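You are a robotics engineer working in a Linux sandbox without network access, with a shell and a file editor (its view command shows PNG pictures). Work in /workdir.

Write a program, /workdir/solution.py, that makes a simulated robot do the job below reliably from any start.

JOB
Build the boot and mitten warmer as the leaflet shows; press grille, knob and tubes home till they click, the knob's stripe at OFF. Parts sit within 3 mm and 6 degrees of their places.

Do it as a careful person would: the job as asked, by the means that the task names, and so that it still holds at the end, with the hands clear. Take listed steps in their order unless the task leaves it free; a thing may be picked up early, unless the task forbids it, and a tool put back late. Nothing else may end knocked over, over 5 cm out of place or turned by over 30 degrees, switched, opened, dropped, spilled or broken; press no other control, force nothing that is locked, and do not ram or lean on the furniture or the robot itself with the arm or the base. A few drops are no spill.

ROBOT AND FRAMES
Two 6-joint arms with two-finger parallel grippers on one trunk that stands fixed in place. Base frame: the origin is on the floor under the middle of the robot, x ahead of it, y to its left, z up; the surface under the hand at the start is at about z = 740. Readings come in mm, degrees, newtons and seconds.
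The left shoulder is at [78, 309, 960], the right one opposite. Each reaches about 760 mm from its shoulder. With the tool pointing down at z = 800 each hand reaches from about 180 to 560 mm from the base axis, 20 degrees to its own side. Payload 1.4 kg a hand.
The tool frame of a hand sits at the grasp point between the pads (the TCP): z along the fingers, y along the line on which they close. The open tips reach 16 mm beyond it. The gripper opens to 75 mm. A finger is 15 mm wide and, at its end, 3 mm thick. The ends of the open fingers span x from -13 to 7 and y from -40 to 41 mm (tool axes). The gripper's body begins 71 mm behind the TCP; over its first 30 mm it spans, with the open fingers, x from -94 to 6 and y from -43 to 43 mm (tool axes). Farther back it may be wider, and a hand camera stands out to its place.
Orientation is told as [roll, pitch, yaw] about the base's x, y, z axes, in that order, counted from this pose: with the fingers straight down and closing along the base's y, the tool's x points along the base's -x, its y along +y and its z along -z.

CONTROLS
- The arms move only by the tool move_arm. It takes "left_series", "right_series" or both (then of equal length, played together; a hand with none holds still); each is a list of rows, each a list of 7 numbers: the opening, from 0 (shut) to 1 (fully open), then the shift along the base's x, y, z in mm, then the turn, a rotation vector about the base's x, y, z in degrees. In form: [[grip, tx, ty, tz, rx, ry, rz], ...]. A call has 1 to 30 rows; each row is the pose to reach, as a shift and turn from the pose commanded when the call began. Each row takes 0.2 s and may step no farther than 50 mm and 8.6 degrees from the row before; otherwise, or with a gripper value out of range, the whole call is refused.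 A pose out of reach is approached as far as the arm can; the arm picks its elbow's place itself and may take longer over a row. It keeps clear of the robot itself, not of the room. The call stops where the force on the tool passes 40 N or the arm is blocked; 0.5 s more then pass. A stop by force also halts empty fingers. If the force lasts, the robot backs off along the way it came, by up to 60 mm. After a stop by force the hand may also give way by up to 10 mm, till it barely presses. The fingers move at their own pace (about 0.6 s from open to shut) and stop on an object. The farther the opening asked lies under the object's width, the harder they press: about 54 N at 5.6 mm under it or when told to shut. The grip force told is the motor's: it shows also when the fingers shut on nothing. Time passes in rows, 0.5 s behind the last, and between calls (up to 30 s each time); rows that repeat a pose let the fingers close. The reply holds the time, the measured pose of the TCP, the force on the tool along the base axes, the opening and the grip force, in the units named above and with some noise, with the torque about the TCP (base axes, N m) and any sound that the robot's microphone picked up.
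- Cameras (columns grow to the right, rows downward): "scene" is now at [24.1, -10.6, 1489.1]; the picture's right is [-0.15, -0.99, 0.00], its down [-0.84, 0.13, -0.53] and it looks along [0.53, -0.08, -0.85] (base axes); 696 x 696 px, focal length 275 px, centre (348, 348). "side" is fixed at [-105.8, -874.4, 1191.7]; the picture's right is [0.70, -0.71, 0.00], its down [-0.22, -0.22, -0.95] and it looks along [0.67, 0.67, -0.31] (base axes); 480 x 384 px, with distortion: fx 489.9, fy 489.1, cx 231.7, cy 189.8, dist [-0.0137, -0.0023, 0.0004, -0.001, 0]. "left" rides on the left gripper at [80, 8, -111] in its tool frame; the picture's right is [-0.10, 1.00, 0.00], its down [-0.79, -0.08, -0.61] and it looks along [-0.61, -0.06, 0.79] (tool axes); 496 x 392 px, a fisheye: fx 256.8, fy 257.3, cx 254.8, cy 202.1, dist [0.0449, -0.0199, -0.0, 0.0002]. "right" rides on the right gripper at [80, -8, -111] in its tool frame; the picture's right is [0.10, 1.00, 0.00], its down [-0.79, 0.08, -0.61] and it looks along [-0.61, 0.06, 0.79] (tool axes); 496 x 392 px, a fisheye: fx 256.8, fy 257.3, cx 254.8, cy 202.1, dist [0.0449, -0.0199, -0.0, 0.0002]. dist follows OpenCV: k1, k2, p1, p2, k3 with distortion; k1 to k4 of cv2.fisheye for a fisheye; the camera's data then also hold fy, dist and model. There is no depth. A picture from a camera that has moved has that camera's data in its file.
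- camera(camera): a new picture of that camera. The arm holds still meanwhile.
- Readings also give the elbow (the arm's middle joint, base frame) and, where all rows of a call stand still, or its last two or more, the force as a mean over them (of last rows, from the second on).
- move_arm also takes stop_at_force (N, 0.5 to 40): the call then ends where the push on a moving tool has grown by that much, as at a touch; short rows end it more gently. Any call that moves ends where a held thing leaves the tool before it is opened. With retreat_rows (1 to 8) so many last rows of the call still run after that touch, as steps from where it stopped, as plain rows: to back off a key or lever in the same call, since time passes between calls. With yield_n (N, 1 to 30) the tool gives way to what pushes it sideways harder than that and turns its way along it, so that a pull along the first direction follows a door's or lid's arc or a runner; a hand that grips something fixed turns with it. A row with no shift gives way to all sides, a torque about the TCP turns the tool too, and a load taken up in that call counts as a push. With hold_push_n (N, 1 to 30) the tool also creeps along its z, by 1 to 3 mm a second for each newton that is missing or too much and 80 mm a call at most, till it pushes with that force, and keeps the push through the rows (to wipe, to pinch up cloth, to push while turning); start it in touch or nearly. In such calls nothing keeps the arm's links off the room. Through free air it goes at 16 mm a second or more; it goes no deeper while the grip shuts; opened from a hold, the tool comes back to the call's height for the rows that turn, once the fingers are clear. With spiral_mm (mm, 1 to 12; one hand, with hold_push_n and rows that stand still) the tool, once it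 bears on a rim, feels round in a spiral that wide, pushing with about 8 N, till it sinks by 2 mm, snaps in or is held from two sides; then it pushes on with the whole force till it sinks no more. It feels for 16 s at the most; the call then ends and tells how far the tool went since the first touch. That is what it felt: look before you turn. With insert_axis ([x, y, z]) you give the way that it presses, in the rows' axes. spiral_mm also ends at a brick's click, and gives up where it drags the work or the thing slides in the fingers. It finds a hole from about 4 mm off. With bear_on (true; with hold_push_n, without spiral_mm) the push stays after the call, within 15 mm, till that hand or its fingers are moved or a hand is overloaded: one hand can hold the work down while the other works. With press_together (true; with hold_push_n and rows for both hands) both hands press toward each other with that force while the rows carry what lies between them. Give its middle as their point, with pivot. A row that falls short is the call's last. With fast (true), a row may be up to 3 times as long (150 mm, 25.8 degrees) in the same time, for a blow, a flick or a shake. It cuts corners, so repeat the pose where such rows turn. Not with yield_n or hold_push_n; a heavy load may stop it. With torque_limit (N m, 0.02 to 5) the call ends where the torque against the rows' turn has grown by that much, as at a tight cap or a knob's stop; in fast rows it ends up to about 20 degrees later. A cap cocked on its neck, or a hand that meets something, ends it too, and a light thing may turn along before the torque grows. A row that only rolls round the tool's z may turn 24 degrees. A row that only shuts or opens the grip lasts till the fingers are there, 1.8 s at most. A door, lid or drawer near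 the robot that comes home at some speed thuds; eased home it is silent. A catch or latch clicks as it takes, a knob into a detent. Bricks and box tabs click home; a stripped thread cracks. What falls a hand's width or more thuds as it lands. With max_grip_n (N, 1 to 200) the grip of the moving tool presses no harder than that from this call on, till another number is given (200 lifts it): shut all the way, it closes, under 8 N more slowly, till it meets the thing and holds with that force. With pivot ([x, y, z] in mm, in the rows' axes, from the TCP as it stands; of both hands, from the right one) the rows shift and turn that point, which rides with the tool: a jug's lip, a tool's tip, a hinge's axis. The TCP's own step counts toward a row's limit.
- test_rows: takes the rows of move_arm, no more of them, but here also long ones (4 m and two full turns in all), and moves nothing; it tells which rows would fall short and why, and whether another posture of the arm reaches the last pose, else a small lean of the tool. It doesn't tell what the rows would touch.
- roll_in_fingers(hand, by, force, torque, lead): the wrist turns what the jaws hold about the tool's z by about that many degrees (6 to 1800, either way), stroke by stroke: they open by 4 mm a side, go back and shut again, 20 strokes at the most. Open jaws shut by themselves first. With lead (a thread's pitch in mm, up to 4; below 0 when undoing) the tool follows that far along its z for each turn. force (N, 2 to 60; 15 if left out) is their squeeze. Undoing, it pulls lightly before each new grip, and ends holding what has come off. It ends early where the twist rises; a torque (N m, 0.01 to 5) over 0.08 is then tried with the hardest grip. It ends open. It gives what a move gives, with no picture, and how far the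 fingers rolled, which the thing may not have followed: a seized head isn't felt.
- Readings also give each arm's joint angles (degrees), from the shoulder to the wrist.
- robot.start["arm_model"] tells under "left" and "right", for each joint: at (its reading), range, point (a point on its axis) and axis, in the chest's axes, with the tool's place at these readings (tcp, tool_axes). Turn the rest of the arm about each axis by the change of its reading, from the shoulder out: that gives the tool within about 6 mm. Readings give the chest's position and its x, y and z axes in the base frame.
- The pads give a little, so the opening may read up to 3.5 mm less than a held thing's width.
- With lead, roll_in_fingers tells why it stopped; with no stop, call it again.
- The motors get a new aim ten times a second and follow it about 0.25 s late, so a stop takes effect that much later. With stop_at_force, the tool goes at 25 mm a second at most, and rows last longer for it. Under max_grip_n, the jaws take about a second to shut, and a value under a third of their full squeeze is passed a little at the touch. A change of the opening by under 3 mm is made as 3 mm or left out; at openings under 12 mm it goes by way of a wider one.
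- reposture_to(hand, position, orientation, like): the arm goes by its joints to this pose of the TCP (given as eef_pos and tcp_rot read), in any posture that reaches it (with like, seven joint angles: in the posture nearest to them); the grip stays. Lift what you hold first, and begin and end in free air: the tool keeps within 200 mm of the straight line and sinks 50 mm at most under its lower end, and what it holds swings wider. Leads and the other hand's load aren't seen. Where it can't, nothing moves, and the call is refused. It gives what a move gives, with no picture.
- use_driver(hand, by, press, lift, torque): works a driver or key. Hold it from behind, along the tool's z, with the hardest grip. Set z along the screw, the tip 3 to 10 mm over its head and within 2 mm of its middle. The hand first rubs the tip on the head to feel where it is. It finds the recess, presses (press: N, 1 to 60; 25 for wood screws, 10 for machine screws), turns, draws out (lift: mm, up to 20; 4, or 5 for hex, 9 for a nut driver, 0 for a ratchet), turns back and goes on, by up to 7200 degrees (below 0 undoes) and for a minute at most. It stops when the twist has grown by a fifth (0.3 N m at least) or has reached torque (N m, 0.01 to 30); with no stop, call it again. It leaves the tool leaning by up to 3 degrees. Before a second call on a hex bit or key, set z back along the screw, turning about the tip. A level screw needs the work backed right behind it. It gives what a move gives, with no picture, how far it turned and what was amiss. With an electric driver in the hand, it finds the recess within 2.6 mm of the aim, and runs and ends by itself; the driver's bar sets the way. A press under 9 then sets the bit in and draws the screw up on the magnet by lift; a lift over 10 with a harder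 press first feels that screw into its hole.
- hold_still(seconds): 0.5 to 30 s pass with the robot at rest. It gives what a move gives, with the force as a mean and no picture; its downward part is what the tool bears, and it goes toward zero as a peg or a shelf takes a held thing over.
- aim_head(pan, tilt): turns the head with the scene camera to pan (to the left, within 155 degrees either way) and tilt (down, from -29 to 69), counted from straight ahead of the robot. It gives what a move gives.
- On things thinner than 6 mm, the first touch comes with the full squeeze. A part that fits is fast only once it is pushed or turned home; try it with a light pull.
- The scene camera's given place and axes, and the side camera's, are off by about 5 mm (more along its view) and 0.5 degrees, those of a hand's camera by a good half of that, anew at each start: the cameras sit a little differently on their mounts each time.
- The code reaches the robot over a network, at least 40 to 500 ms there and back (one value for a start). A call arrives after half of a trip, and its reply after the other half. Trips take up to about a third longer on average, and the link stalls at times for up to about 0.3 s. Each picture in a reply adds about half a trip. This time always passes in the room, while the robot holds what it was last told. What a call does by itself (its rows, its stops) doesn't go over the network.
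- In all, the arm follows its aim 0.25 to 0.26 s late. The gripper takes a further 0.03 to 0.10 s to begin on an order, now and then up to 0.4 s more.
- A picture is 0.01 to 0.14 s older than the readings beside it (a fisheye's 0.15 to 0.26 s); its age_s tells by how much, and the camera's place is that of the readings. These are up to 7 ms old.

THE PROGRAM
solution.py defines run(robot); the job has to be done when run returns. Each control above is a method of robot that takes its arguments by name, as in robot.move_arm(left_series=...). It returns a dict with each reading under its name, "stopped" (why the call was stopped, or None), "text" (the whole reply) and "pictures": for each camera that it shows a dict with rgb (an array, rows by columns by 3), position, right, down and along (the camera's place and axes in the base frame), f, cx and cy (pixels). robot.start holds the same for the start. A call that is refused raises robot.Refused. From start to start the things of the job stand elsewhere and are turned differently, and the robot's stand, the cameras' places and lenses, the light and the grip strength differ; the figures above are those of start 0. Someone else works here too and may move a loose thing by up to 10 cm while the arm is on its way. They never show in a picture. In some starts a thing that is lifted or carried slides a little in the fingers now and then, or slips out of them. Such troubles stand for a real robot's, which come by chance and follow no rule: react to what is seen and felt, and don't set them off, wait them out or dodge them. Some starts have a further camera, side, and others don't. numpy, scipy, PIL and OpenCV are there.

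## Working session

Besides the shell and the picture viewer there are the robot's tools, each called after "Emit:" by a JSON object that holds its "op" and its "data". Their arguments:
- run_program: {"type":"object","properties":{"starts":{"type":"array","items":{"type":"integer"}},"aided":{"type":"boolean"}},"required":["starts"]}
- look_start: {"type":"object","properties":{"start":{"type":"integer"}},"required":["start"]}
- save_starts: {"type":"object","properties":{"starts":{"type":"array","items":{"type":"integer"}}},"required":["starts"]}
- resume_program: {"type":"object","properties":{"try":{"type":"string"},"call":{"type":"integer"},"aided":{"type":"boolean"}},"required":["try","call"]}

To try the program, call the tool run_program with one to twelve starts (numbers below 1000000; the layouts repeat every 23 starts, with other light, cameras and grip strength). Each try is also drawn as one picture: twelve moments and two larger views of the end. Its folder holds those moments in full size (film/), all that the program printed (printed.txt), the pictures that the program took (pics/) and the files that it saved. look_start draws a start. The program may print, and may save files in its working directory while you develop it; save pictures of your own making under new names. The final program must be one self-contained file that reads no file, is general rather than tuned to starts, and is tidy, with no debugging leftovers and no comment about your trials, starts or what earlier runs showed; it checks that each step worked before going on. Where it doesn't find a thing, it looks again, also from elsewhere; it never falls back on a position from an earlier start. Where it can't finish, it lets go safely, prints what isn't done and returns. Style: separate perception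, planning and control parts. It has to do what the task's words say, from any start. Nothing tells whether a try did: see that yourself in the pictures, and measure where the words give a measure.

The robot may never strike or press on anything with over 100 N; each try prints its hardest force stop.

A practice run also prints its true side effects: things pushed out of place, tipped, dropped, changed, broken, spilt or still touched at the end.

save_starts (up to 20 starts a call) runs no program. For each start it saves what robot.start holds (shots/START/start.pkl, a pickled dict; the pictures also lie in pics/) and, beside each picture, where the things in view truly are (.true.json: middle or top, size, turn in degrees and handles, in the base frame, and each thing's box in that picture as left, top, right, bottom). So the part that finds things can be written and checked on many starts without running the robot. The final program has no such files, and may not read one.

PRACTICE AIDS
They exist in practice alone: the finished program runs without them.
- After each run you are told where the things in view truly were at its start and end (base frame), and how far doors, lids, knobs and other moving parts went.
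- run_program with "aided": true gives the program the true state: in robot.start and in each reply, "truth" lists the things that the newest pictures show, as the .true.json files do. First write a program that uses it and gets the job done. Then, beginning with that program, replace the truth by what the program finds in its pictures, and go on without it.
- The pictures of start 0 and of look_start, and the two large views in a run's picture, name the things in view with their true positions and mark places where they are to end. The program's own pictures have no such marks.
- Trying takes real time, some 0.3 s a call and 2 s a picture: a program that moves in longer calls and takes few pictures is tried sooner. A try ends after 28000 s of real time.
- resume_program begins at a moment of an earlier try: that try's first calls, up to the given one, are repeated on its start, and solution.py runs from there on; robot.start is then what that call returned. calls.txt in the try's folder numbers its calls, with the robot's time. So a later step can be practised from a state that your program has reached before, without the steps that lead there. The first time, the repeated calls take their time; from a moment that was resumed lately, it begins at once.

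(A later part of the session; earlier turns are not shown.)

```bash
cd /workdir && cat src/c_kit.py
```

```text
# ======================================================================================
# Model of the kit
# ======================================================================================

TABLE_HEIGHT = 740.0
TABLE = Solid(shift(700, 0, TABLE_HEIGHT - 100), (900, 1200, 100))
WORK_AREA = np.array([[180.0, -760.0], [1000.0, 760.0]])      # where things are looked for


class Shape:
    """A body made of convex pieces, each given by points whose hull it is."""

    def __init__(self, colour, hulls, seeds):
        self.colour, self.hulls = colour, hulls
        self.seeds = np.stack(grid([-seeds, 0, seeds], [-seeds, 0, seeds], 0), -1)

    def outwards(self, points, directions, eye):
        return unit(np.cross(points - eye, directions))

    def core(self, pose, outline):
        """Points that are seen well within the outline."""
        return (outline[::2] + origin(pose)) / 2

    def contours(self, pose, eye):
        """Like the outline, with any edges that show within it."""
        return self.outline(pose, eye)

    def outline(self, pose, eye, count=120):
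        """Points on the outline as an eye sees it, and its direction there, anticlockwise."""
        along = unit(origin(pose) - eye)
        across = unit(np.cross(along, [0.01, 1, 0.02]))
        axes = np.array([across, np.cross(across, along), along]).T

        def flatten(points):
            local = (points - eye) @ axes
            return local[:, :2] / np.maximum(local[:, 2:], 1)

        loops = []
        for hull in self.hulls:
            points = apply(pose, hull)
            order = cv2.convexHull(np.float32(1000 * flatten(points)), returnPoints=False)[:, 0]
            loops.append(points[np.r_[order, order[0]]])
        flats = [flatten(loop) for loop in loops]
        lengths = [np.r_[0, np.cumsum(np.linalg.norm(np.diff(f, axis=0), axis=1))] for f in flats]
        step = max(length[-1] for length in lengths) / count
        points, directions = [], []
        for loop, length in zip(loops, lengths):
            at = np.interp(np.arange(step / 2, length[-1], step), length, np.arange(len(loop)))
            k = at.astype(int)
            way = loop[k + 1] - loop[k]
            spots = loop[k] + (at - k)[:, None] * way
            outside = np.ones(len(k), bool)
            for other, flat in zip(loops, flats):
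                if other is not loop:
                    normals = unit(np.diff(flat, axis=0)[:, ::-1] * [1, -1])
                    beyond = ((flatten(spots)[:, None] - flat[:-1]) * normals).sum(-1).max(1)
                    outside &= beyond > step / 4
            points.append(spots[outside])
            directions.append(unit(way[outside]))
        return np.concatenate(points), np.concatenate(directions)


class Block(Shape):
    """A box that stands on the table, with its origin in the middle of its top."""

    def __init__(self, colour, size, clutter=0.0):
        self.half, self.clutter = np.array(size) / 2, clutter
        self.top = TABLE_HEIGHT + size[2]
        super().__init__(colour, [Solid(shift(0, 0, -self.half[2]), self.half).corners()], 20)

    def solids(self, pose):
        """The box, and a bar for the pegs or other clutter along its top."""
        box = Solid(pose @ shift(0, 0, -self.half[2]), self.half)
        bar = Solid(pose, (self.half[0] - 22, 13, self.clutter))
        return [box, bar] if self.clutter else [box]

    def stances(self):
        return shift(0, 0, self.top) @ turn(2, np.arange(0, 180, 5) * DEG)

    def on_table(self, pose):
        return shift(*origin(pose)[:2], self.top) @ turn(2, heading_of(pose))


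class Plate(Block):
    """A block that is known by the outline of its lid and of the holes (x, y, radius) in it."""

    def __init__(self, colour, size, lid, holes):
        super().__init__(colour, size)
        self.lid = lid
        corners = np.array([(1, -1, 0), (1, 1, 0), (-1, 1, 0), (-1, -1, 0)]) * self.half
        points, directions = [], []
        for a, b in zip(corners, np.roll(corners, -1, 0)):
            points.append(np.linspace(a, b, int(np.linalg.norm(b - a) / 5))[1:-1])
            directions.append(np.tile(unit(b - a), (len(points[-1]), 1)))
        self.outer_count = sum(map(len, points))
        for x, y, radius in holes:
            points.append([x, y, 0] + radius * spokes(40))
            directions.append(np.cross(spokes(40), UP))
        self.points, self.directions = np.concatenate(points), np.concatenate(directions)

    def outline(self, pose, eye, count=120):
        every = 1 if count > 100 else 4
        return apply(pose, self.points[::every]), self.directions[::every] @ pose[:3, :3].T

    def contours(self, pose, eye):
        """Where the lid's side shows, its lower edge counts; the upper one only if well apart."""
        way = apply(inverse(pose), [eye]) - self.points
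        ahead = (way * np.cross(self.directions, UP)).sum(1)
        lower = (ahead > 0) & (np.arange(len(way)) < self.outer_count)
        upper = ~lower | (self.lid * ahead > 0.05 * (way ** 2).sum(1))
        points = np.r_[self.points[upper], self.points[lower] - self.lid * UP]
        directions = np.r_[self.directions[upper], self.directions[lower]]
        return apply(pose, points), directions @ pose[:3, :3].T

    def outwards(self, points, directions, eye):
        return np.cross(directions, UP)

    def core(self, pose, outline):
        return apply(pose, np.c_[np.arange(-140, 141, 20), np.full(15, 5), np.zeros(15)])

    def stances(self):
        return shift(0, 0, self.top) @ turn(2, np.arange(0, 360, 5) * DEG)


class Tent(Shape):
    """A folded card that stands on the table, with its origin in the middle of its front."""

    def __init__(self, colour, width, height, lean):
        self.half, self.lean = np.array([0, width / 2, height / 2]), lean
        super().__init__(colour, [Solid(np.eye(4), self.half).corners()], 40)

    def solids(self, pose):
        return [Solid(pose @ shift(45, 0, 0), self.half + [52, 8, 8])]

    def stances(self):
        return (turn(2, np.arange(-45, 46, 3) * DEG)
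                @ shift(0, 0, TABLE_HEIGHT + self.half[2] * np.cos(self.lean)) @ turn(1, self.lean))


def turned_points(profile):
    """Points on rings about the z axis, one ring for each (radius, height)."""
    return np.concatenate([r * spokes(48) + z * UP for r, z in profile])


class Kind(Shape):
    """A turned part, its origin halfway up its axis.

    Each profile lists (radius, height) of a convex piece; `holds` are the heights at which
    the pads may take it, and `width` is its diameter there.
    """

    def __init__(self, name, colour, profiles, width, holds):
        self.name, self.width = name, width
        self.length = max(z for profile in profiles for _, z in profile)
        self.radius = max(r for profile in profiles for r, _ in profile)
        self.holds = np.array(holds) - self.length / 2
        self.profiles = [np.array(profile, float) - [0, self.length / 2] for profile in profiles]
        super().__init__(colour, [turned_points(profile) for profile in self.profiles], 5)

    def solids(self, pose):
        return [Solid(pose @ shift(0, 0, (p[0, 1] + p[-1, 1]) / 2),
                      (p[:, 0].max(), (p[-1, 1] - p[0, 1]) / 2)) for p in self.profiles]

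    def balls(self):
        """Centres and radii of balls that fill the part."""
        balls = []
        for profile in self.profiles:
            radius, low, high = profile[:, 0].max(), profile[0, 1], profile[-1, 1]
            r = min(radius, (high - low) / 2, 8)
            for z, a in zip(*grid(np.linspace(low + r, high - r, int((high - low) / 16) + 1),
                                  np.arange(8) * np.pi / 4)):
                balls.append(((radius - r) * np.cos(a), (radius - r) * np.sin(a), z, r))
        return np.array(balls)[:, :3], np.array(balls)[:, 3]

    def standing(self):
        return shift(0, 0, TABLE_HEIGHT + self.length / 2)

    def lying(self, headings):
        return shift(0, 0, TABLE_HEIGHT + self.radius) @ turn(2, headings) @ turn(1, np.pi / 2)

    def stances(self):
        """How the part is laid out at first, over the origin."""
        return self.standing()[None]

    def fallen_stances(self):
        return self.lying(np.arange(0, 360 if self.length > 2 * self.radius else 0, 10) * DEG)


class Tube(Kind):
    """Its ends look alike but for a small chamfer at the foot, and only the foot clicks."""

    BORE = 13.0
    SQUARE_END = ((15.7, 0), (15.7, 24))
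    FOOT = ((14.2, 0), (15.7, 3.3), (15.7, 24))

    def __init__(self, name, colour, length, holds):
        super().__init__(name, colour, [[(15.8, 0), (15.8, length)]], 31.5, holds)

    def stances(self):
        return shift(0, 0, 2) @ self.lying(np.arange(0, 180, 7.5) * DEG)

    def fallen_stances(self):
        return self.standing()[None]

    def contours(self, pose, eye):
        """The outline, the near mouth, and what shows of the far mouth through it."""
        points, directions = self.outline(pose, eye)
        eye = apply(inverse(pose), [eye])[0]
        if abs(eye[2]) < self.length / 2 + 0.25 * np.hypot(eye[0], eye[1]):
            return points, directions
        sense = np.sign(eye[2])
        near, far = (self.BORE * spokes(60) + end * self.length / 2 * UP for end in (sense, -sense))
        through = far + (eye - far) * self.length / (abs(eye[2]) + self.length / 2)
        shown = np.hypot(through[:, 0], through[:, 1]) < self.BORE - 1.5
        round_it = sense * np.cross(spokes(60), UP) @ pose[:3, :3].T
        return (np.concatenate([points, apply(pose, near), apply(pose, far[shown])]),
                np.concatenate([directions, round_it, round_it[shown]]))


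SPIGOT = [(11, 0), (12, 2), (12, 18)]
IMPELLER = Kind("impeller", "yellow", [[(21.8, 0), (21.8, 3), (18, 8)], [(6.8, 6), (6.8, 26)]],
                13, [20, 23])
GRILLE = Kind("grille", "teal", [[(22.5, 0), (24, 2), (24, 7)], [(27.7, 6.5), (27.7, 21)]],
              55, [13, 16, 18.5])
KNOB = Kind("knob", "red", [[(15.6, 0), (15.6, 17), (13.6, 19)]], 31, [11, 14, 16.5])
CARTRIDGE = Kind("cartridge", "dark", [[(11.6, 0), (12.85, 2), (12.85, 40)]], 25, [31, 34, 37])
SHORT_TUBE = Tube("short tube", "grey", 90, [45, 57, 69, 80])
LONG_TUBE = Tube("long tube", "dark", 135, [68, 84, 99, 113, 125])
MITTEN = Kind("mitten nozzle", "blue",
              [SPIGOT, [(17.2, 17.5), (17.4, 34), (14.2, 62), (12.5, 70), (9.4, 75), (4.5, 78)]],
              34, [28, 36, 44, 53])
BOOT = Kind("boot nozzle", "orange",
            [SPIGOT, [(16, 17.5), (19.7, 22), (22.3, 28), (22.9, 44), (21.1, 56), (17.2, 64),
                      (10.5, 67), (2, 68.6)]], 45, [34, 40, 46, 53])
TUBES, NOZZLES = (SHORT_TUBE, LONG_TUBE), (MITTEN, BOOT)

WELL, SHAFT = (-95.0, -34.0), (105.0, -34.0)
CARTRIDGE_HOLES = [(-20.0, -34.0), (36.0, -34.0)]
MIDDLE_SOCKETS = [(-37.0, 38.0), (37.0, 38.0)]
OUTER_SOCKETS = [(-111.0, 38.0), (111.0, 38.0)]
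BASE = Plate("white", (298, 147.8, 55), 20,
             [(*WELL, 24.4)] + [(*hole, 13.05) for hole in CARTRIDGE_HOLES]
             + [(*hole, 15.9) for hole in MIDDLE_SOCKETS + OUTER_SOCKETS])
TUBE_BOARD = Block("pine", (250, 70, 12), clutter=14)
NOZZLE_RACK = Block("pine", (250, 70, 18))
LEAFLET = Tent("white", 420, 301, 30.5 * DEG)


@dataclass(eq=False)
class Seat:
    """The place of one part; heights count from the base's top."""
    kind: Kind
    spot: tuple
    bottom: float           # of the part when it is home
    depth: float            # how far it sinks from where it first can touch
    clicks: bool = False
    on: "Seat" = None       # the seat of the part that carries it
    recess: float = 0.0     # how far the fingertips may follow the part into the base

    def pose(self):
        """In the base's frame; the knob's stripe, its x axis, points to OFF."""
        return shift(*self.spot, self.bottom + self.kind.length / 2) @ turn(2, np.pi / 2)


def leaflet_steps():
    """The seats in the leaflet's order; those within one list may be filled in any order."""
    short = [Seat(SHORT_TUBE, spot, -20, 20, True) for spot in MIDDLE_SOCKETS]
    long = [Seat(LONG_TUBE, spot, -20, 20, True) for spot in OUTER_SOCKETS]
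    return [[Seat(IMPELLER, WELL, -20, 20, recess=14)],
            [Seat(GRILLE, WELL, -6, 6, True)],
            [Seat(KNOB, SHAFT, 1, 11, True)],
            [Seat(CARTRIDGE, spot, -20, 20) for spot in CARTRIDGE_HOLES],
            short, [Seat(MITTEN, tube.spot, 53, 17, on=tube) for tube in short],
            long, [Seat(BOOT, tube.spot, 98, 17, on=tube) for tube in long]]


@dataclass(eq=False)
class Thing:
    """One thing in the room; its pose is None while nobody knows where it is."""
    shape: Shape
    pose: np.ndarray = None
    doubt: np.ndarray = None        # the covariance of its pose, once measured from close by
    last_place: np.ndarray = None   # where it was before it was lost
    seat: Seat = None
    held: bool = False
    clicked: bool = False
    foot_odds: float = 0.0          # log odds that a tube's foot is where its pose has it

    def solids(self):
        return self.shape.solids(self.pose)

    def rest_at(self, pose, seat=None):
        self.pose, self.seat, self.doubt, self.held, self.clicked = pose, seat, None, False, False

    def weigh_ends(self, evidence):
        """Adds to the odds for a tube's foot, and turns its pose round if they go against it."""
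        self.foot_odds += evidence
        if self.foot_odds < 0:
            self.pose, self.foot_odds = self.pose @ turn(0, np.pi), -self.foot_odds

    def lose(self):
        if self.pose is not None:
            self.last_place = origin(self.pose)
        self.rest_at(None)


class World:
    """What is believed about the things on the table."""

    def __init__(self, steps):
        self.base = Thing(BASE)
        self.parts = [Thing(seat.kind) for step in steps for seat in step]
        self.fixtures = [Thing(LEAFLET), Thing(NOZZLE_RACK), Thing(TUBE_BOARD)]
        self.table_edge = None          # corners of the table top, anticlockwise

    def inset(self, points):
        """How far some points lie within the table's edge."""
        inset = np.full(points.shape[:-1], np.inf)
        if self.table_edge is not None:
            for a, b in zip(self.table_edge, np.roll(self.table_edge, -1, 0)):
                inset = np.minimum(inset, (points[..., :2] - a) @ unit([a[1] - b[1], b[0] - a[0]]))
        return inset

    def spots(self, area, step, inset=0.0):
        """A grid over an area (two corners) of the table, at height 0."""
        spots = np.stack(grid(*(np.arange(a, b + 1, step) for a, b in area.T), 0), -1)
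        return spots[self.inset(spots) > inset]

    def raised(self, spots):
        """The same spots, set on top of the base or the boards where these lie."""
        spots = spots.copy()
        for thing in self.known(self.parts):
            if isinstance(thing.shape, Block):
                local = np.abs(apply(inverse(thing.pose), spots))
                spots[(local < thing.shape.half)[:, :2].all(1), 2] = thing.shape.top - TABLE_HEIGHT
        return spots

    def resting(self, tube, pose):
        """How a tube that lies near a pose must rest on table and boards, with a covariance."""
        way, along = unit(pose[:3, 2] * [1, 1, 0]), np.linspace(0, tube.length / 2, 16)[1:, None]
        rests = []
        for middle in origin(pose) * [1, 1, 0] + np.r_[[0 * UP], 8 * spokes(6)]:
            back, front = (self.raised(middle + sense * along * way)[:, 2:] for sense in (-1, 1))
            slopes = (front.T - back) / (along + along.T)
            heights = back + slopes * along
            rests.append((heights.max(), slopes.flat[heights.argmax()]))
        (height, slope), (height_spread, slope_spread) = np.mean(rests, 0), np.std(rests, 0)
        pose = aligned(pose, way + slope * UP)
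        pose[2, 3] = TABLE_HEIGHT + tube.radius + height
        pitch_spread = 0.01 + 1.5 * slope_spread + 0.15 * abs(slope)
        pitching = pitch_spread * np.r_[0, 0, 0, np.cross(way, UP)]
        doubt = variances((8, 8, 0.6 + 1.5 * height_spread), (0, 0, 4))
        return pose, doubt + np.outer(pitching, pitching)

    def over_base(self, points):
        return (np.abs(apply(inverse(self.base.pose), points)) < BASE.half)[:, :2].all(1)

    def known(self, without=()):
        return [thing for thing in [self.base] + self.fixtures + self.parts
                if thing.pose is not None and thing not in without]

    def loose(self, kind=None):
        return [part for part in self.parts
                if part.seat is None and not part.held and kind in (None, part.shape)]

    def part_in(self, seat):
        return next((part for part in self.parts if seat and part.seat is seat), None)

    def riders(self, carrier):
        return [part for part in self.parts if part.seat and part.seat.on is carrier.seat]

    def solids(self, without=()):
        solids = [solid for thing in self.known(without) for solid in thing.solids()]
        bare_shaft = not any(part.seat for part in self.parts if part.shape is KNOB)
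        if self.base.pose is not None and bare_shaft:
            solids.append(Solid(self.base.pose @ shift(*SHAFT, 6), (3, 6)))
        return solids

    def place_base(self, pose):
        """Moves the base, and with it all that is built in."""
        for part in self.parts:
            if part.seat:
                part.pose = pose @ inverse(self.base.pose) @ part.pose
        self.base.pose = pose

    def is_home(self, part):
        """Whether a part in its seat has clicked if it should, and points to OFF if it should."""
        turned = wrap(heading_of(part.pose) - heading_of(self.goal(part.seat)))
        return ((part.clicked or not part.seat.clicks)
                and (part.shape is not KNOB or abs(turned) < 3 * DEG))

    def goal(self, seat):
        """The pose that a part is to have in a seat."""
        carrier = self.part_in(seat.on)
        if carrier is None:
            return self.base.pose @ seat.pose()
        return carrier.pose @ inverse(seat.on.pose()) @ seat.pose()
```

```bash
cd /workdir && awk -v a=440 -v b=520 '{n=substr($0,2,3)+0; if(n>=a&&n<=b)print}' runs/037_start310/log.txt | cut -c1-200; grep -n "SCRAMBLED\|AFRESH" runs/037_start310/log.txt
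```

```text
[440   835]   steer: aim [0. 0.] F 3.0 h -1.0 circ 0 -> [ 0.7 -2.1  0.1] w 24.3 
[441   838]   steer: aim [0. 0.] F 3.0 h -1.0 circ 1.1 -> [ 0.2 -0.2  0.9] w 24.3 
[442   842]   steer: aim [0. 0.] F 3.0 h -1.0 circ 1.6 -> [ 3.7  1.  -3.3] w 24.3 
[443   845]   steer: aim [3.7 1. ] F 3.9 h -20.0 circ 0 -> [  3.    0.6 -19.3] w 24.3 
[443   845]   seek: True 
[446   850]   let_go:  
[448   851]   look: right base True sup 0.81 vis 0.45 moved 1.5mm 0.1d surprise 2.7 
[448   851]   measure_seated: cartridge True sup 0.72 vis 0.42 moved 0.2mm 0.1d lean 0.0 ERR [-0.6 -0.2  0. ] tilt est 0 true 0 
[448   851] supply ======== short tube (real 1192s, 99 pics)
[448   851]  next_move: short tube right cost 22.1 sure False from [ 545. -187.  756.] lean 30 roll -30 to [ 460. -100.  756.] lean 0 hold -0 open 40 cpu 17s
[451   873]  look: right base True sup 0.88 vis 0.23 moved 1.2mm 0.3d surprise 1.7 
[451   873]  measure: short tube True sup 0.87 vis 1.00 moved 0.1mm 0.4d [ 543.2 -186.6  755.9] lean 90 ERR [-1.1  1.2 -0.1] tilt est 90 true 90 
[451   873]  measure: short tube True sup 0.64 vis 0.94 moved 15.2mm 19.6d [ 576.  -178.9  770.2] lean 105 ERR [-4.3 -6.3  0.2] tilt est 75 true 70 
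[451   873]  measure: boot nozzle True sup 0.87 vis 1.00 moved 2.5mm 0.1d [ 455.6 -251.4  775. ] lean 0 ERR [-2.   1.9  1. ] tilt est 0 true 0 
[451   873]  measure: rack True sup 0.86 vis 0.47 moved 2.7mm 0.1d [ 595.5 -309.4  758. ] lean 0  
[451   873]  find_foot 
[451   873]   weigh_ends: 2.0 
[454   877]   look: right base True sup 1.00 vis 0.56 moved 1.0mm 0.3d surprise 2.0 
[454   877]   measure: short tube True sup 0.91 vis 0.76 moved 0.4mm 0.0d [ 543.  -186.6  755.4] lean 90 ERR [-1.3  1.3 -0.6] tilt est 90 true 90 
[454   877]   measure: short tube True sup 0.78 vis 1.00 moved 1.8mm 3.4d [ 578.  -173.7  772.4] lean 111 ERR [-2.3 -1.   2.4] tilt est 69 true 70 
[454   877]   measure: boot nozzle True sup 0.78 vis 1.00 moved 1.4mm 0.2d [ 456.2 -251.5  776.2] lean 0 ERR [-1.4  1.7  2.2] tilt est 0 true 0 
[454   877]   measure: rack None  [ 595.5 -309.4  758. ] lean 0  
[454   877]   weigh_ends: 10.1 
[454   877]  find_foot: odds 12.1 axis [0.3 1.  0. ] 
[454   877]  next_move: short tube right cost 26.6 sure False from [ 543. -187.  755.] lean 24 roll -12 to [ 460. -100.  756.] lean 12 hold -25 open 67 cpu 8s
[458   893]  look: right base True sup 0.97 vis 0.26 moved 1.3mm 0.3d surprise 1.4 
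[458   893]  measure: short tube True sup 0.81 vis 0.64 moved 0.2mm 0.1d [ 543.5 -186.1  755.7] lean 90 ERR [-0.9  1.8 -0.3] tilt est 90 true 90 
[460   898]  grip: width 30.6 at [-19.2   0.   18.8] ax -102.0 0.0 
[463   901]  look: right base False  
[463   901]  measure_held: sup 0.82 vis 0.69 moved 19.6mm 3.9d at [-37.7   1.5  25.3] ax -104.9 2.6 ERR [ 1.3  3.1 -0.3] tilt est 86 true 87 
[463   901]  put_down 
[463   901]   route: right 50 min gap -21 
[466   907]   look: right base True sup 1.00 vis 0.50 moved 0.7mm 0.1d surprise 0.7 
[466   907]   measure_held: sup 0.71 vis 0.74 moved 1.0mm 0.5d at [-36.7   1.7  25.2] ax -105.4 2.5 ERR [-1.9  3.4 -0.5] tilt est 89 true 92 
[471   916]   let_go:  
[471   916] supply ======== short tube (real 1292s, 104 pics)
[471   916]  next_move: short tube right cost 4.8 sure True from [ 460. -100.  756.] lean 36 roll -0 to (-37.0, 38.0) lean 54 hold 0 open 44 cpu 3s
[474   923]  look: right base True sup 0.95 vis 0.71 moved 1.8mm 0.4d surprise 2.4 
[474   923]  find: short tube False  
[474   923]  measure: short tube True sup 0.87 vis 1.00 moved 0.3mm 0.1d [ 458.2 -103.4  755.7] lean 90 ERR [-0.7  2.  -0.3] tilt est 90 true 90 
[474   923]  next_move: short tube right cost 4.9 sure True from [ 458. -103.  756.] lean 36 roll -0 to (-37.0, 38.0) lean 54 hold 0 open 44 
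[478   928]  look: right base True sup 1.00 vis 0.30 moved 1.8mm 0.2d surprise 2.3 
[478   928]  measure: short tube True sup 0.92 vis 1.00 moved 0.3mm 0.1d [ 458.  -103.2  755.6] lean 90 ERR [-0.8  2.2 -0.4] tilt est 90 true 90 
[481   934]  grip: width 30.9 at [0.1 0.  8.7] ax -54.0 0.0 
[484   937]  look: right base True sup 1.00 vis 0.35 moved 1.6mm 0.1d surprise 4.1 
[484   937]  measure_held: sup 0.94 vis 0.53 moved 1.2mm 0.1d at [ 1.  -0.2  9.5] ax -53.9 0.0 ERR [-0.3  2.1 -0.7] tilt est 90 true 90 
[484   937]  fit 
[488   946]   look: right base True sup 0.93 vis 0.59 moved 0.8mm 0.3d surprise 1.8 
[488   946]   measure_held: sup 0.88 vis 0.41 moved 1.4mm 0.9d at [0.9 0.2 9.9] ax -53.2 0.3 ERR [1.4 0.  0.3] tilt est 1 true 1 
[490   951]   steer: aim [0. 0.] F 3.0 h -1.0 circ 0 -> [-0.  -1.9 -0.2] w 30.9 
[491   955]   steer: aim [0. 0.] F 3.0 h -1.0 circ 1.1 -> [ 0.6 -1.4  1.1] w 30.9 
[492   958]   steer: aim [0. 0.] F 3.0 h -1.0 circ 1.6 -> [ 1.4  1.3 -7.6] w 30.9 
[493   961]   steer: aim [1.4 1.3] F 3.9 h -20.0 circ 0 -> [  3.2   0.5 -17.7] w 30.9 
[493   961]   seek: True 
[494   966]   TEXT move_arm None snap
[494   966]   steer: aim [3.2 0.5] F 21.0 h -17.7 circ 0 -> [  2.   -0.9 -18.9] w 30.9 
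[494   966]   press_home: press: True 
[496   968]   let_go:  
[498   969]   look: right base True sup 0.92 vis 0.57 moved 0.7mm 0.1d surprise 1.1 
[498   969]   measure_seated: short tube True sup 0.85 vis 0.62 moved 0.1mm 0.1d lean 0.1 ERR [-0.5  0.6  0.1] tilt est 0 true 0 
[498   969] supply ======== short tube (real 1383s, 109 pics)
[498   969]  next_move: short tube right cost 11.6 sure True from [ 578. -174.  772.] lean 18 roll -17 to [ 460. -100.  756.] lean 30 hold 0 open 44 
[501   977]  look: right base False  
[501   977]  find: short tube False  
[501   977]  measure: short tube False sup 0.08 vis 1.00 moved 1.0mm 0.4d [ 578.  -173.7  772.4] lean 111 ERR [ -56.6 -126.7  -47.6] tilt est 69 true 0 
[501   977]  find: short tube False  
[501   977] Setback: the short tube is not where it was.
[501   977] clear_hands 
[501   977] supply ======== short tube (real 1395s, 110 pics)
[501   977]  survey 
[503   982]   look: scene base True sup 1.00 vis 0.81 moved 0.8mm 0.2d surprise 1.4 
[503   982]   find: short tube False  
[503   982]   find: short tube [ 801.8 -170.8  757.8] lean 90 ERR [-1.7 -0.5  1.8] tilt est 90 true 90 
[503   982]  survey: lost: [] 
[503   982]  next_move: None 
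[506   987]  look: right base True sup 0.92 vis 0.39 moved 0.6mm 0.2d surprise 1.2 
[506   987]  measure: short tube True sup 0.66 vis 0.84 moved 5.1mm 2.4d [ 803.6 -170.   755.6] lean 91 ERR [ 0.2  0.3 -0.4] tilt est 89 true 90 
[506   987]  find_foot 
[506   987]   weigh_ends: 0.8 
[509   992]   look: right base True sup 0.89 vis 0.56 moved 1.2mm 0.2d surprise 1.9 
[509   992]   measure: short tube True sup 0.49 vis 1.00 moved 4.0mm 5.1d [ 805.8 -168.2  756.1] lean 90 ERR [2.4 1.9 0.1] tilt est 90 true 90 
[509   992]   weigh_ends: 3.0 
[512   997]   look: right base False  
[512   997]   measure: short tube True sup 0.54 vis 1.00 moved 2.3mm 6.1d [ 803.3 -171.2  755.3] lean 90 ERR [-0.1 -1.1 -0.7] tilt est 90 true 90 
[512   997]   weigh_ends: 0.2 
[515  1002]   look: right base False  
[515  1002]   measure: short tube True sup 0.56 vis 1.00 moved 0.7mm 2.1d [ 801.4 -170.5  755.7] lean 90 ERR [-2.  -0.3 -0.3] tilt est 90 true 90 
[515  1002]   weigh_ends: -2.8 
[518  1006]   look: right base False  
[518  1006]   measure: short tube False sup 0.40 vis 1.00 moved 0.9mm 0.8d [ 801.4 -170.5  755.7] lean 90 ERR [-2.  -0.3 -0.3] tilt est 90 true 90 
[518  1006]   find: short tube [ 879.4 -220.5  757.8] lean 90 ERR [ 75.8 -50.7   1.8] tilt est 90 true 90 
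[518  1006]   measure: short tube True sup 0.27 vis 0.74 moved 4.3mm 12.7d [ 876.8 -223.   758.6] lean 99 ERR [ 73.1 -53.2   2.6] tilt est 81 true 90 
[518  1006]   weigh_ends: 0.1 
[518  1006]  find_foot: odds 0.1 axis [-0.9  0.3 -0.2] 
[518  1006]  next_move: None 
[518  1006] Setback: the short tube cannot be reached.
[518  1006] clear_hands 
[518  1006] supply ======== short tube (real 1430s, 116 pics)
[518  1006]  next_move: None 
26:[ 45    84] SCRAMBLED cartridge [514.1 515.4 760. ] lean 0
52:[ 90   165] SCRAMBLED mitten nozzle [381.5 163.3 779. ] lean 0
70:[111   204] SCRAMBLED impeller [591.9 318.3 753. ] lean 0
86:[132   248] SCRAMBLED boot nozzle [393.3 295.  774.3] lean 0
104:[154   295] SCRAMBLED short tube [ 560.1 -193.   785.8] lean 90
128:[178   341] SCRAMBLED short tube [ 545.8 -169.2  791.8] lean 90
153:[207   405] AFRESH
```

```bash
cd /workdir && awk -v a=588 -v b=640 '{n=substr($0,2,3)+0; if(n>=a&&n<=b)print}' runs/037_start324/log.txt | cut -c1-200; grep -n "knob" runs/037_start324/log.txt | cut -c1-200 | head -40
```

```text
[588  1127]   steer: aim [0.2 0.6] F 0.0 h -12.5 circ 0 -> [  1.3   0.9 -10.6] w 44.1 
[588  1127]   mount: seek: True 
[590  1129]   let_go:  
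[592  1130]   look: right base False  
[592  1130]   measure_seated: boot nozzle True sup 0.82 vis 0.78 moved 0.6mm 0.4d lean 0.3 ERR [-2.2  0.2  0.4] tilt est 0 true 0 
[592  1130] inspect 
[595  1135]  look: right base True sup 0.98 vis 0.43 moved 1.2mm 0.1d surprise 0.9 
[595  1135]  measure_seated: impeller None sup 0.00 vis 0.00 moved 0.0mm 0.0d lean 0.0 ERR [-1.  -0.5 -0. ] tilt est 0 true 0 
[595  1135]  measure_seated: grille None sup 1.00 vis 0.20 moved 0.3mm 0.1d lean 0.0 ERR [-0.   0.5  0.5] tilt est 0 true 0 
[595  1135]  measure_seated: knob None sup 1.00 vis 0.38 moved 0.1mm 0.0d lean 0.0 ERR [-0.6  0.1  0.5] tilt est 0 true 0 yaw err 0.3 
[598  1141]  look: right base True sup 0.91 vis 0.39 moved 1.9mm 0.3d surprise 2.2 
[598  1141]  measure_seated: knob True sup 0.97 vis 1.00 moved 0.5mm 0.1d lean 0.0 ERR [-0.6  0.1  0.5] tilt est 0 true 0 yaw err -1.2 
[598  1141]  measure_seated: cartridge None sup 0.00 vis 0.00 moved 0.0mm 0.0d lean 0.0 ERR [-0.1 -0.3  0. ] tilt est 0 true 0 
[598  1141]  measure_seated: cartridge None sup 1.00 vis 0.18 moved 0.9mm 0.2d lean 0.0 ERR [-0.4  0.1  0. ] tilt est 0 true 0 
[598  1141]  measure_seated: short tube True sup 0.90 vis 0.22 moved 0.2mm 0.1d lean 0.1 ERR [-0.2 -0.4 -0. ] tilt est 0 true 0 
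[598  1141]  measure_seated: short tube True sup 0.87 vis 0.21 moved 0.3mm 0.1d lean 0.1 ERR [-0.9  0.3  0. ] tilt est 0 true 0 
[598  1141]  measure_seated: mitten nozzle True sup 0.93 vis 0.70 moved 0.1mm 0.2d lean 0.2 ERR [-0.7 -0.2  1. ] tilt est 0 true 0 
[598  1141]  measure_seated: mitten nozzle True sup 0.97 vis 0.57 moved 0.3mm 0.2d lean 0.2 ERR [ 0.2 -0.8  1.2] tilt est 0 true 0 
[598  1141]  measure_seated: long tube True sup 0.90 vis 0.29 moved 0.1mm 0.1d lean 0.1 ERR [-0.5 -0.  -0.5] tilt est 0 true 0 
[598  1141]  measure_seated: long tube None sup 0.92 vis 0.14 moved 0.2mm 0.3d lean 0.3 ERR [-0.8  0.  -0.4] tilt est 0 true 0 
[598  1141]  measure_seated: boot nozzle True sup 0.84 vis 0.36 moved 0.7mm 0.1d lean 0.3 ERR [-2.2  0.2  0.4] tilt est 0 true 0 
[598  1141]  measure_seated: boot nozzle True sup 0.98 vis 0.76 moved 0.2mm 0.1d lean 0.3 ERR [-1.1  0.5  0.3] tilt est 0 true 0 
[598  1141] Setback: the knob is not at OFF.
[598  1141] clear_hands 
[598  1141] put_right 
[598  1141]  righting_move: knob left cost 3.9 sure True from [406.  34. 806.] lean 5 roll -0 to (105.0, -34.0) lean 5 hold 7 open 43 
[598  1141]  route: right 135 min gap 42 
[602  1152]  look: left base True sup 0.83 vis 0.48 moved 1.9mm 0.5d surprise 2.9 
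[602  1152]  measure_seated: knob True sup 1.00 vis 1.00 moved 0.4mm 0.3d lean 0.0 ERR [-0.6  0.1  0.5] tilt est 0 true 0 yaw err 0.5 
[602  1152] inspect 
[606  1163]  look: right base True sup 0.99 vis 0.46 moved 1.9mm 0.3d surprise 2.4 
[606  1163]  measure_seated: impeller None sup 0.00 vis 0.00 moved 0.0mm 0.0d lean 0.0 ERR [-1.  -0.5 -0. ] tilt est 0 true 0 
[606  1163]  measure_seated: grille None sup 1.00 vis 0.17 moved 0.3mm 0.0d lean 0.0 ERR [-0.   0.5  0.5] tilt est 0 true 0 
[606  1163]  measure_seated: knob None sup 1.00 vis 0.44 moved 0.4mm 0.0d lean 0.0 ERR [-0.6  0.1  0.5] tilt est 0 true 0 yaw err 0.5 
[609  1168]  look: right base True sup 0.88 vis 0.41 moved 1.3mm 0.5d surprise 2.3 
[609  1168]  measure_seated: knob True sup 1.00 vis 1.00 moved 0.4mm 0.1d lean 0.0 ERR [-0.6  0.1  0.5] tilt est 0 true 0 yaw err -0.9 
[609  1168]  measure_seated: cartridge None sup 1.00 vis 0.18 moved 0.5mm 0.1d lean 0.0 ERR [-0.1 -0.3  0. ] tilt est 0 true 0 
[609  1168]  measure_seated: cartridge None sup 0.00 vis 0.00 moved 0.0mm 0.0d lean 0.0 ERR [-0.4  0.1  0. ] tilt est 0 true 0 
[609  1168]  measure_seated: short tube None sup 1.00 vis 0.18 moved 0.2mm 0.0d lean 0.1 ERR [-0.2 -0.4 -0. ] tilt est 0 true 0 
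[609  1168]  measure_seated: short tube None sup 0.97 vis 0.19 moved 0.0mm 0.1d lean 0.1 ERR [-0.9  0.3  0. ] tilt est 0 true 0 
[609  1168]  measure_seated: mitten nozzle True sup 0.96 vis 0.62 moved 0.5mm 0.0d lean 0.2 ERR [-0.7 -0.2  1. ] tilt est 0 true 0 
[609  1168]  measure_seated: mitten nozzle True sup 0.97 vis 0.73 moved 0.2mm 0.1d lean 0.2 ERR [ 0.2 -0.8  1.2] tilt est 0 true 0 
[609  1168]  measure_seated: long tube None sup 1.00 vis 0.18 moved 0.1mm 0.1d lean 0.1 ERR [-0.5 -0.  -0.5] tilt est 0 true 0 
[609  1168]  measure_seated: long tube True sup 0.78 vis 0.23 moved 0.2mm 0.1d lean 0.1 ERR [-0.5 -0.1 -0.5] tilt est 0 true 0 
[609  1168]  measure_seated: boot nozzle True sup 0.86 vis 0.78 moved 0.2mm 0.0d lean 0.3 ERR [-2.2  0.2  0.4] tilt est 0 true 0 
[609  1168]  measure_seated: boot nozzle True sup 0.85 vis 0.41 moved 0.4mm 0.1d lean 0.3 ERR [-1.1  0.5  0.3] tilt est 0 true 0 
[609  1168] Setback: the knob is not at OFF.
[609  1168] clear_hands 
[609  1168] put_right 
[609  1168]  righting_move: knob left cost 3.9 sure True from [405.  35. 806.] lean 5 roll -0 to (105.0, -34.0) lean 5 hold 7 open 43 
[609  1168]  route: right 147 min gap 26 
[613  1180]  look: left base True sup 0.89 vis 0.46 moved 0.6mm 0.4d surprise 3.0 
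[613  1180]  measure_seated: knob True sup 1.00 vis 1.00 moved 0.5mm 0.3d lean 0.0 ERR [-0.6  0.1  0.5] tilt est 0 true 0 yaw err -0.9 
[617  1186]  look: left base True sup 0.94 vis 0.20 moved 1.1mm 0.2d surprise 1.9 
[617  1186]  measure_seated: knob True sup 0.99 vis 1.00 moved 0.5mm 0.1d lean 0.0 ERR [-0.6  0.1  0.5] tilt est 0 true 0 yaw err -0.5 
[619  1191]  grip: width 30.7 at [ 1.4 -0.  16. ] ax -5.2 -0.0 
[619  1191]  turn_to_off 
[622  1196]  let_go:  
[624  1196]  look: left base False  
[624  1196]  measure_seated: knob True sup 1.00 vis 1.00 moved 0.9mm 0.1d lean 0.0 ERR [-0.6  0.1  0.5] tilt est 0 true 0 yaw err -0.0 
[624  1196] inspect 
[624  1196]  route: left 113 min gap 13 
[628  1207]  look: right base True sup 0.98 vis 0.42 moved 2.0mm 0.4d surprise 2.1 
[628  1207]  measure_seated: impeller None sup 0.00 vis 0.00 moved 0.0mm 0.0d lean 0.0 ERR [-1.  -0.5 -0. ] tilt est 0 true 0 
[628  1207]  measure_seated: grille None sup 1.00 vis 0.19 moved 0.3mm 0.1d lean 0.0 ERR [-0.   0.5  0.5] tilt est 0 true 0 
[628  1207]  measure_seated: knob None sup 1.00 vis 0.43 moved 0.2mm 0.0d lean 0.0 ERR [-0.6  0.1  0.5] tilt est 0 true 0 yaw err -0.0 
[631  1212]  look: right base True sup 0.86 vis 0.35 moved 2.5mm 0.5d surprise 3.3 
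[631  1212]  measure_seated: knob True sup 0.99 vis 1.00 moved 0.4mm 0.0d lean 0.0 ERR [-0.6  0.1  0.5] tilt est 0 true 0 yaw err -0.5 
[631  1212]  measure_seated: cartridge None sup 0.95 vis 0.18 moved 0.5mm 0.2d lean 0.0 ERR [-0.1 -0.3 -0. ] tilt est 0 true 0 
[631  1212]  measure_seated: cartridge None sup 0.00 vis 0.00 moved 0.0mm 0.0d lean 0.0 ERR [-0.4  0.1 -0. ] tilt est 0 true 0 
[631  1212]  measure_seated: short tube True sup 0.94 vis 0.20 moved 0.0mm 0.2d lean 0.2 ERR [-0.1 -0.4  0. ] tilt est 0 true 0 
[631  1212]  measure_seated: short tube None sup 0.94 vis 0.19 moved 0.3mm 0.2d lean 0.1 ERR [-0.9  0.3  0. ] tilt est 0 true 0 
[631  1212]  measure_seated: mitten nozzle True sup 0.95 vis 0.59 moved 0.3mm 0.0d lean 0.2 ERR [-0.7 -0.2  1. ] tilt est 0 true 0 
[631  1212]  measure_seated: mitten nozzle True sup 0.95 vis 0.74 moved 0.4mm 0.1d lean 0.2 ERR [ 0.2 -0.8  1.2] tilt est 0 true 0 
[631  1212]  measure_seated: long tube None sup 1.00 vis 0.19 moved 0.1mm 0.0d lean 0.1 ERR [-0.5 -0.  -0.5] tilt est 0 true 0 
[631  1212]  measure_seated: long tube True sup 0.98 vis 0.23 moved 1.0mm 0.5d lean 0.5 ERR [-1.3 -0.  -0.5] tilt est 1 true 0 
[631  1212]  measure_seated: boot nozzle True sup 0.85 vis 0.78 moved 1.3mm 0.4d lean 0.3 ERR [-2.2  0.2  0.4] tilt est 0 true 0 
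[631  1212]  measure_seated: boot nozzle True sup 0.86 vis 0.41 moved 0.1mm 0.0d lean 0.3 ERR [-1.1  0.5  0.3] tilt est 0 true 0 
[631  1212] clear_hands 
[631  1212] route: right 141 min gap 25 
[632  1219] UNDONE [] real 1707s cpu 128s pics 138
55:[ 78   145] measure: knob True sup 0.97 vis 1.00 moved 0.3mm 0.0d [ 409.9 -253.2  749.7] lean 0 ERR [0.3 0.  0.7] tilt est 0 true 0 yaw err -0.6 
72:[ 98   180] measure: knob True sup 0.99 vis 1.00 moved 0.7mm 0.1d [ 410.5 -252.8  749.7] lean 0 ERR [0.9 0.4 0.7] tilt est 0 true 0 yaw err -0.7 
149:[175   324]  find: knob [ 410.1 -252.9  749.5] lean 0 ERR [0.5 0.2 0.5] tilt est 0 true 0 yaw err -0.1 
222:[255   476] supply ======== knob (real 690s, 60 pics)
223:[255   476]  next_move: knob right cost 3.9 sure True from [ 410. -253.  749.] lean 0 roll -0 to (105.0, -34.0) lean 0 hold 7 open 43 
225:[258   482]  measure: knob True sup 0.92 vis 1.00 moved 1.9mm 0.1d [ 410.9 -254.6  749.6] lean 0 ERR [-0.5 -1.1  0.6] tilt est 0 true 0 yaw err -0.9 
229:[258   482]  next_move: knob right cost 3.9 sure True from [ 411. -255.  750.] lean 0 roll -0 to (105.0, -34.0) lean 0 hold 7 open 43 
231:[262   488]  measure: knob True sup 0.94 vis 1.00 moved 2.0mm 0.2d [ 411.7 -255.3  751.3] lean 0 ERR [ 0.4 -1.8  2.3] tilt est 0 true 0 yaw err 0.1 
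246:[279   518]   measure_seated: knob True sup 0.93 vis 1.00 moved 0.6mm 0.1d lean 0.0 ERR [-0.6  0.1  0.5] tilt est 0 true 0 yaw err -0.8 
248:[279   518]  righting_move: knob left cost 3.8 sure True from [404.  36. 806.] lean 0 roll -0 to (105.0, -34.0) lean 0 hold 7 open 43 
251:[283   529]  measure_seated: knob True sup 0.95 vis 1.00 moved 0.4mm 0.1d lean 0.0 ERR [-0.6  0.1  0.5] tilt est 0 true 0 yaw err 0.3 
543:[595  1135]  measure_seated: knob None sup 1.00 vis 0.38 moved 0.1mm 0.0d lean 0.0 ERR [-0.6  0.1  0.5] tilt est 0 true 0 yaw err 0.3 
545:[598  1141]  measure_seated: knob True sup 0.97 vis 1.00 moved 0.5mm 0.1d lean 0.0 ERR [-0.6  0.1  0.5] tilt est 0 true 0 yaw err -1.2 
556:[598  1141] Setback: the knob is not at OFF.
559:[598  1141]  righting_move: knob left cost 3.9 sure True from [406.  34. 806.] lean 5 roll -0 to (105.0, -34.0) lean 5 hold 7 open 43 
562:[602  1152]  measure_seated: knob True sup 1.00 vis 1.00 moved 0.4mm 0.3d lean 0.0 ERR [-0.6  0.1  0.5] tilt est 0 true 0 yaw err 0.5 
567:[606  1163]  measure_seated: knob None sup 1.00 vis 0.44 moved 0.4mm 0.0d lean 0.0 ERR [-0.6  0.1  0.5] tilt est 0 true 0 yaw err 0.5 
569:[609  1168]  measure_seated: knob True sup 1.00 vis 1.00 moved 0.4mm 0.1d lean 0.0 ERR [-0.6  0.1  0.5] tilt est 0 true 0 yaw err -0.9 
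580:[609  1168] Setback: the knob is not at OFF.
583:[609  1168]  righting_move: knob left cost 3.9 sure True from [405.  35. 806.] lean 5 roll -0 to (105.0, -34.0) lean 5 hold 7 open 43 
586:[613  1180]  measure_seated: knob True sup 1.00 vis 1.00 moved 0.5mm 0.3d lean 0.0 ERR [-0.6  0.1  0.5] tilt est 0 true 0 yaw err -0.9 
588:[617  1186]  measure_seated: knob True sup 0.99 vis 1.00 moved 0.5mm 0.1d lean 0.0 ERR [-0.6  0.1  0.5] tilt est 0 true 0 yaw err -0.5 
593:[624  1196]  measure_seated: knob True sup 1.00 vis 1.00 moved 0.9mm 0.1d lean 0.0 ERR [-0.6  0.1  0.5] tilt est 0 true 0 yaw err -0.0 
599:[628  1207]  measure_seated: knob None sup 1.00 vis 0.43 moved 0.2mm 0.0d lean 0.0 ERR [-0.6  0.1  0.5] tilt est 0 true 0 yaw err -0.0 
601:[631  1212]  measure_seated: knob True sup 0.99 vis 1.00 moved 0.4mm 0.0d lean 0.0 ERR [-0.6  0.1  0.5] tilt est 0 true 0 yaw err -0.5 
```

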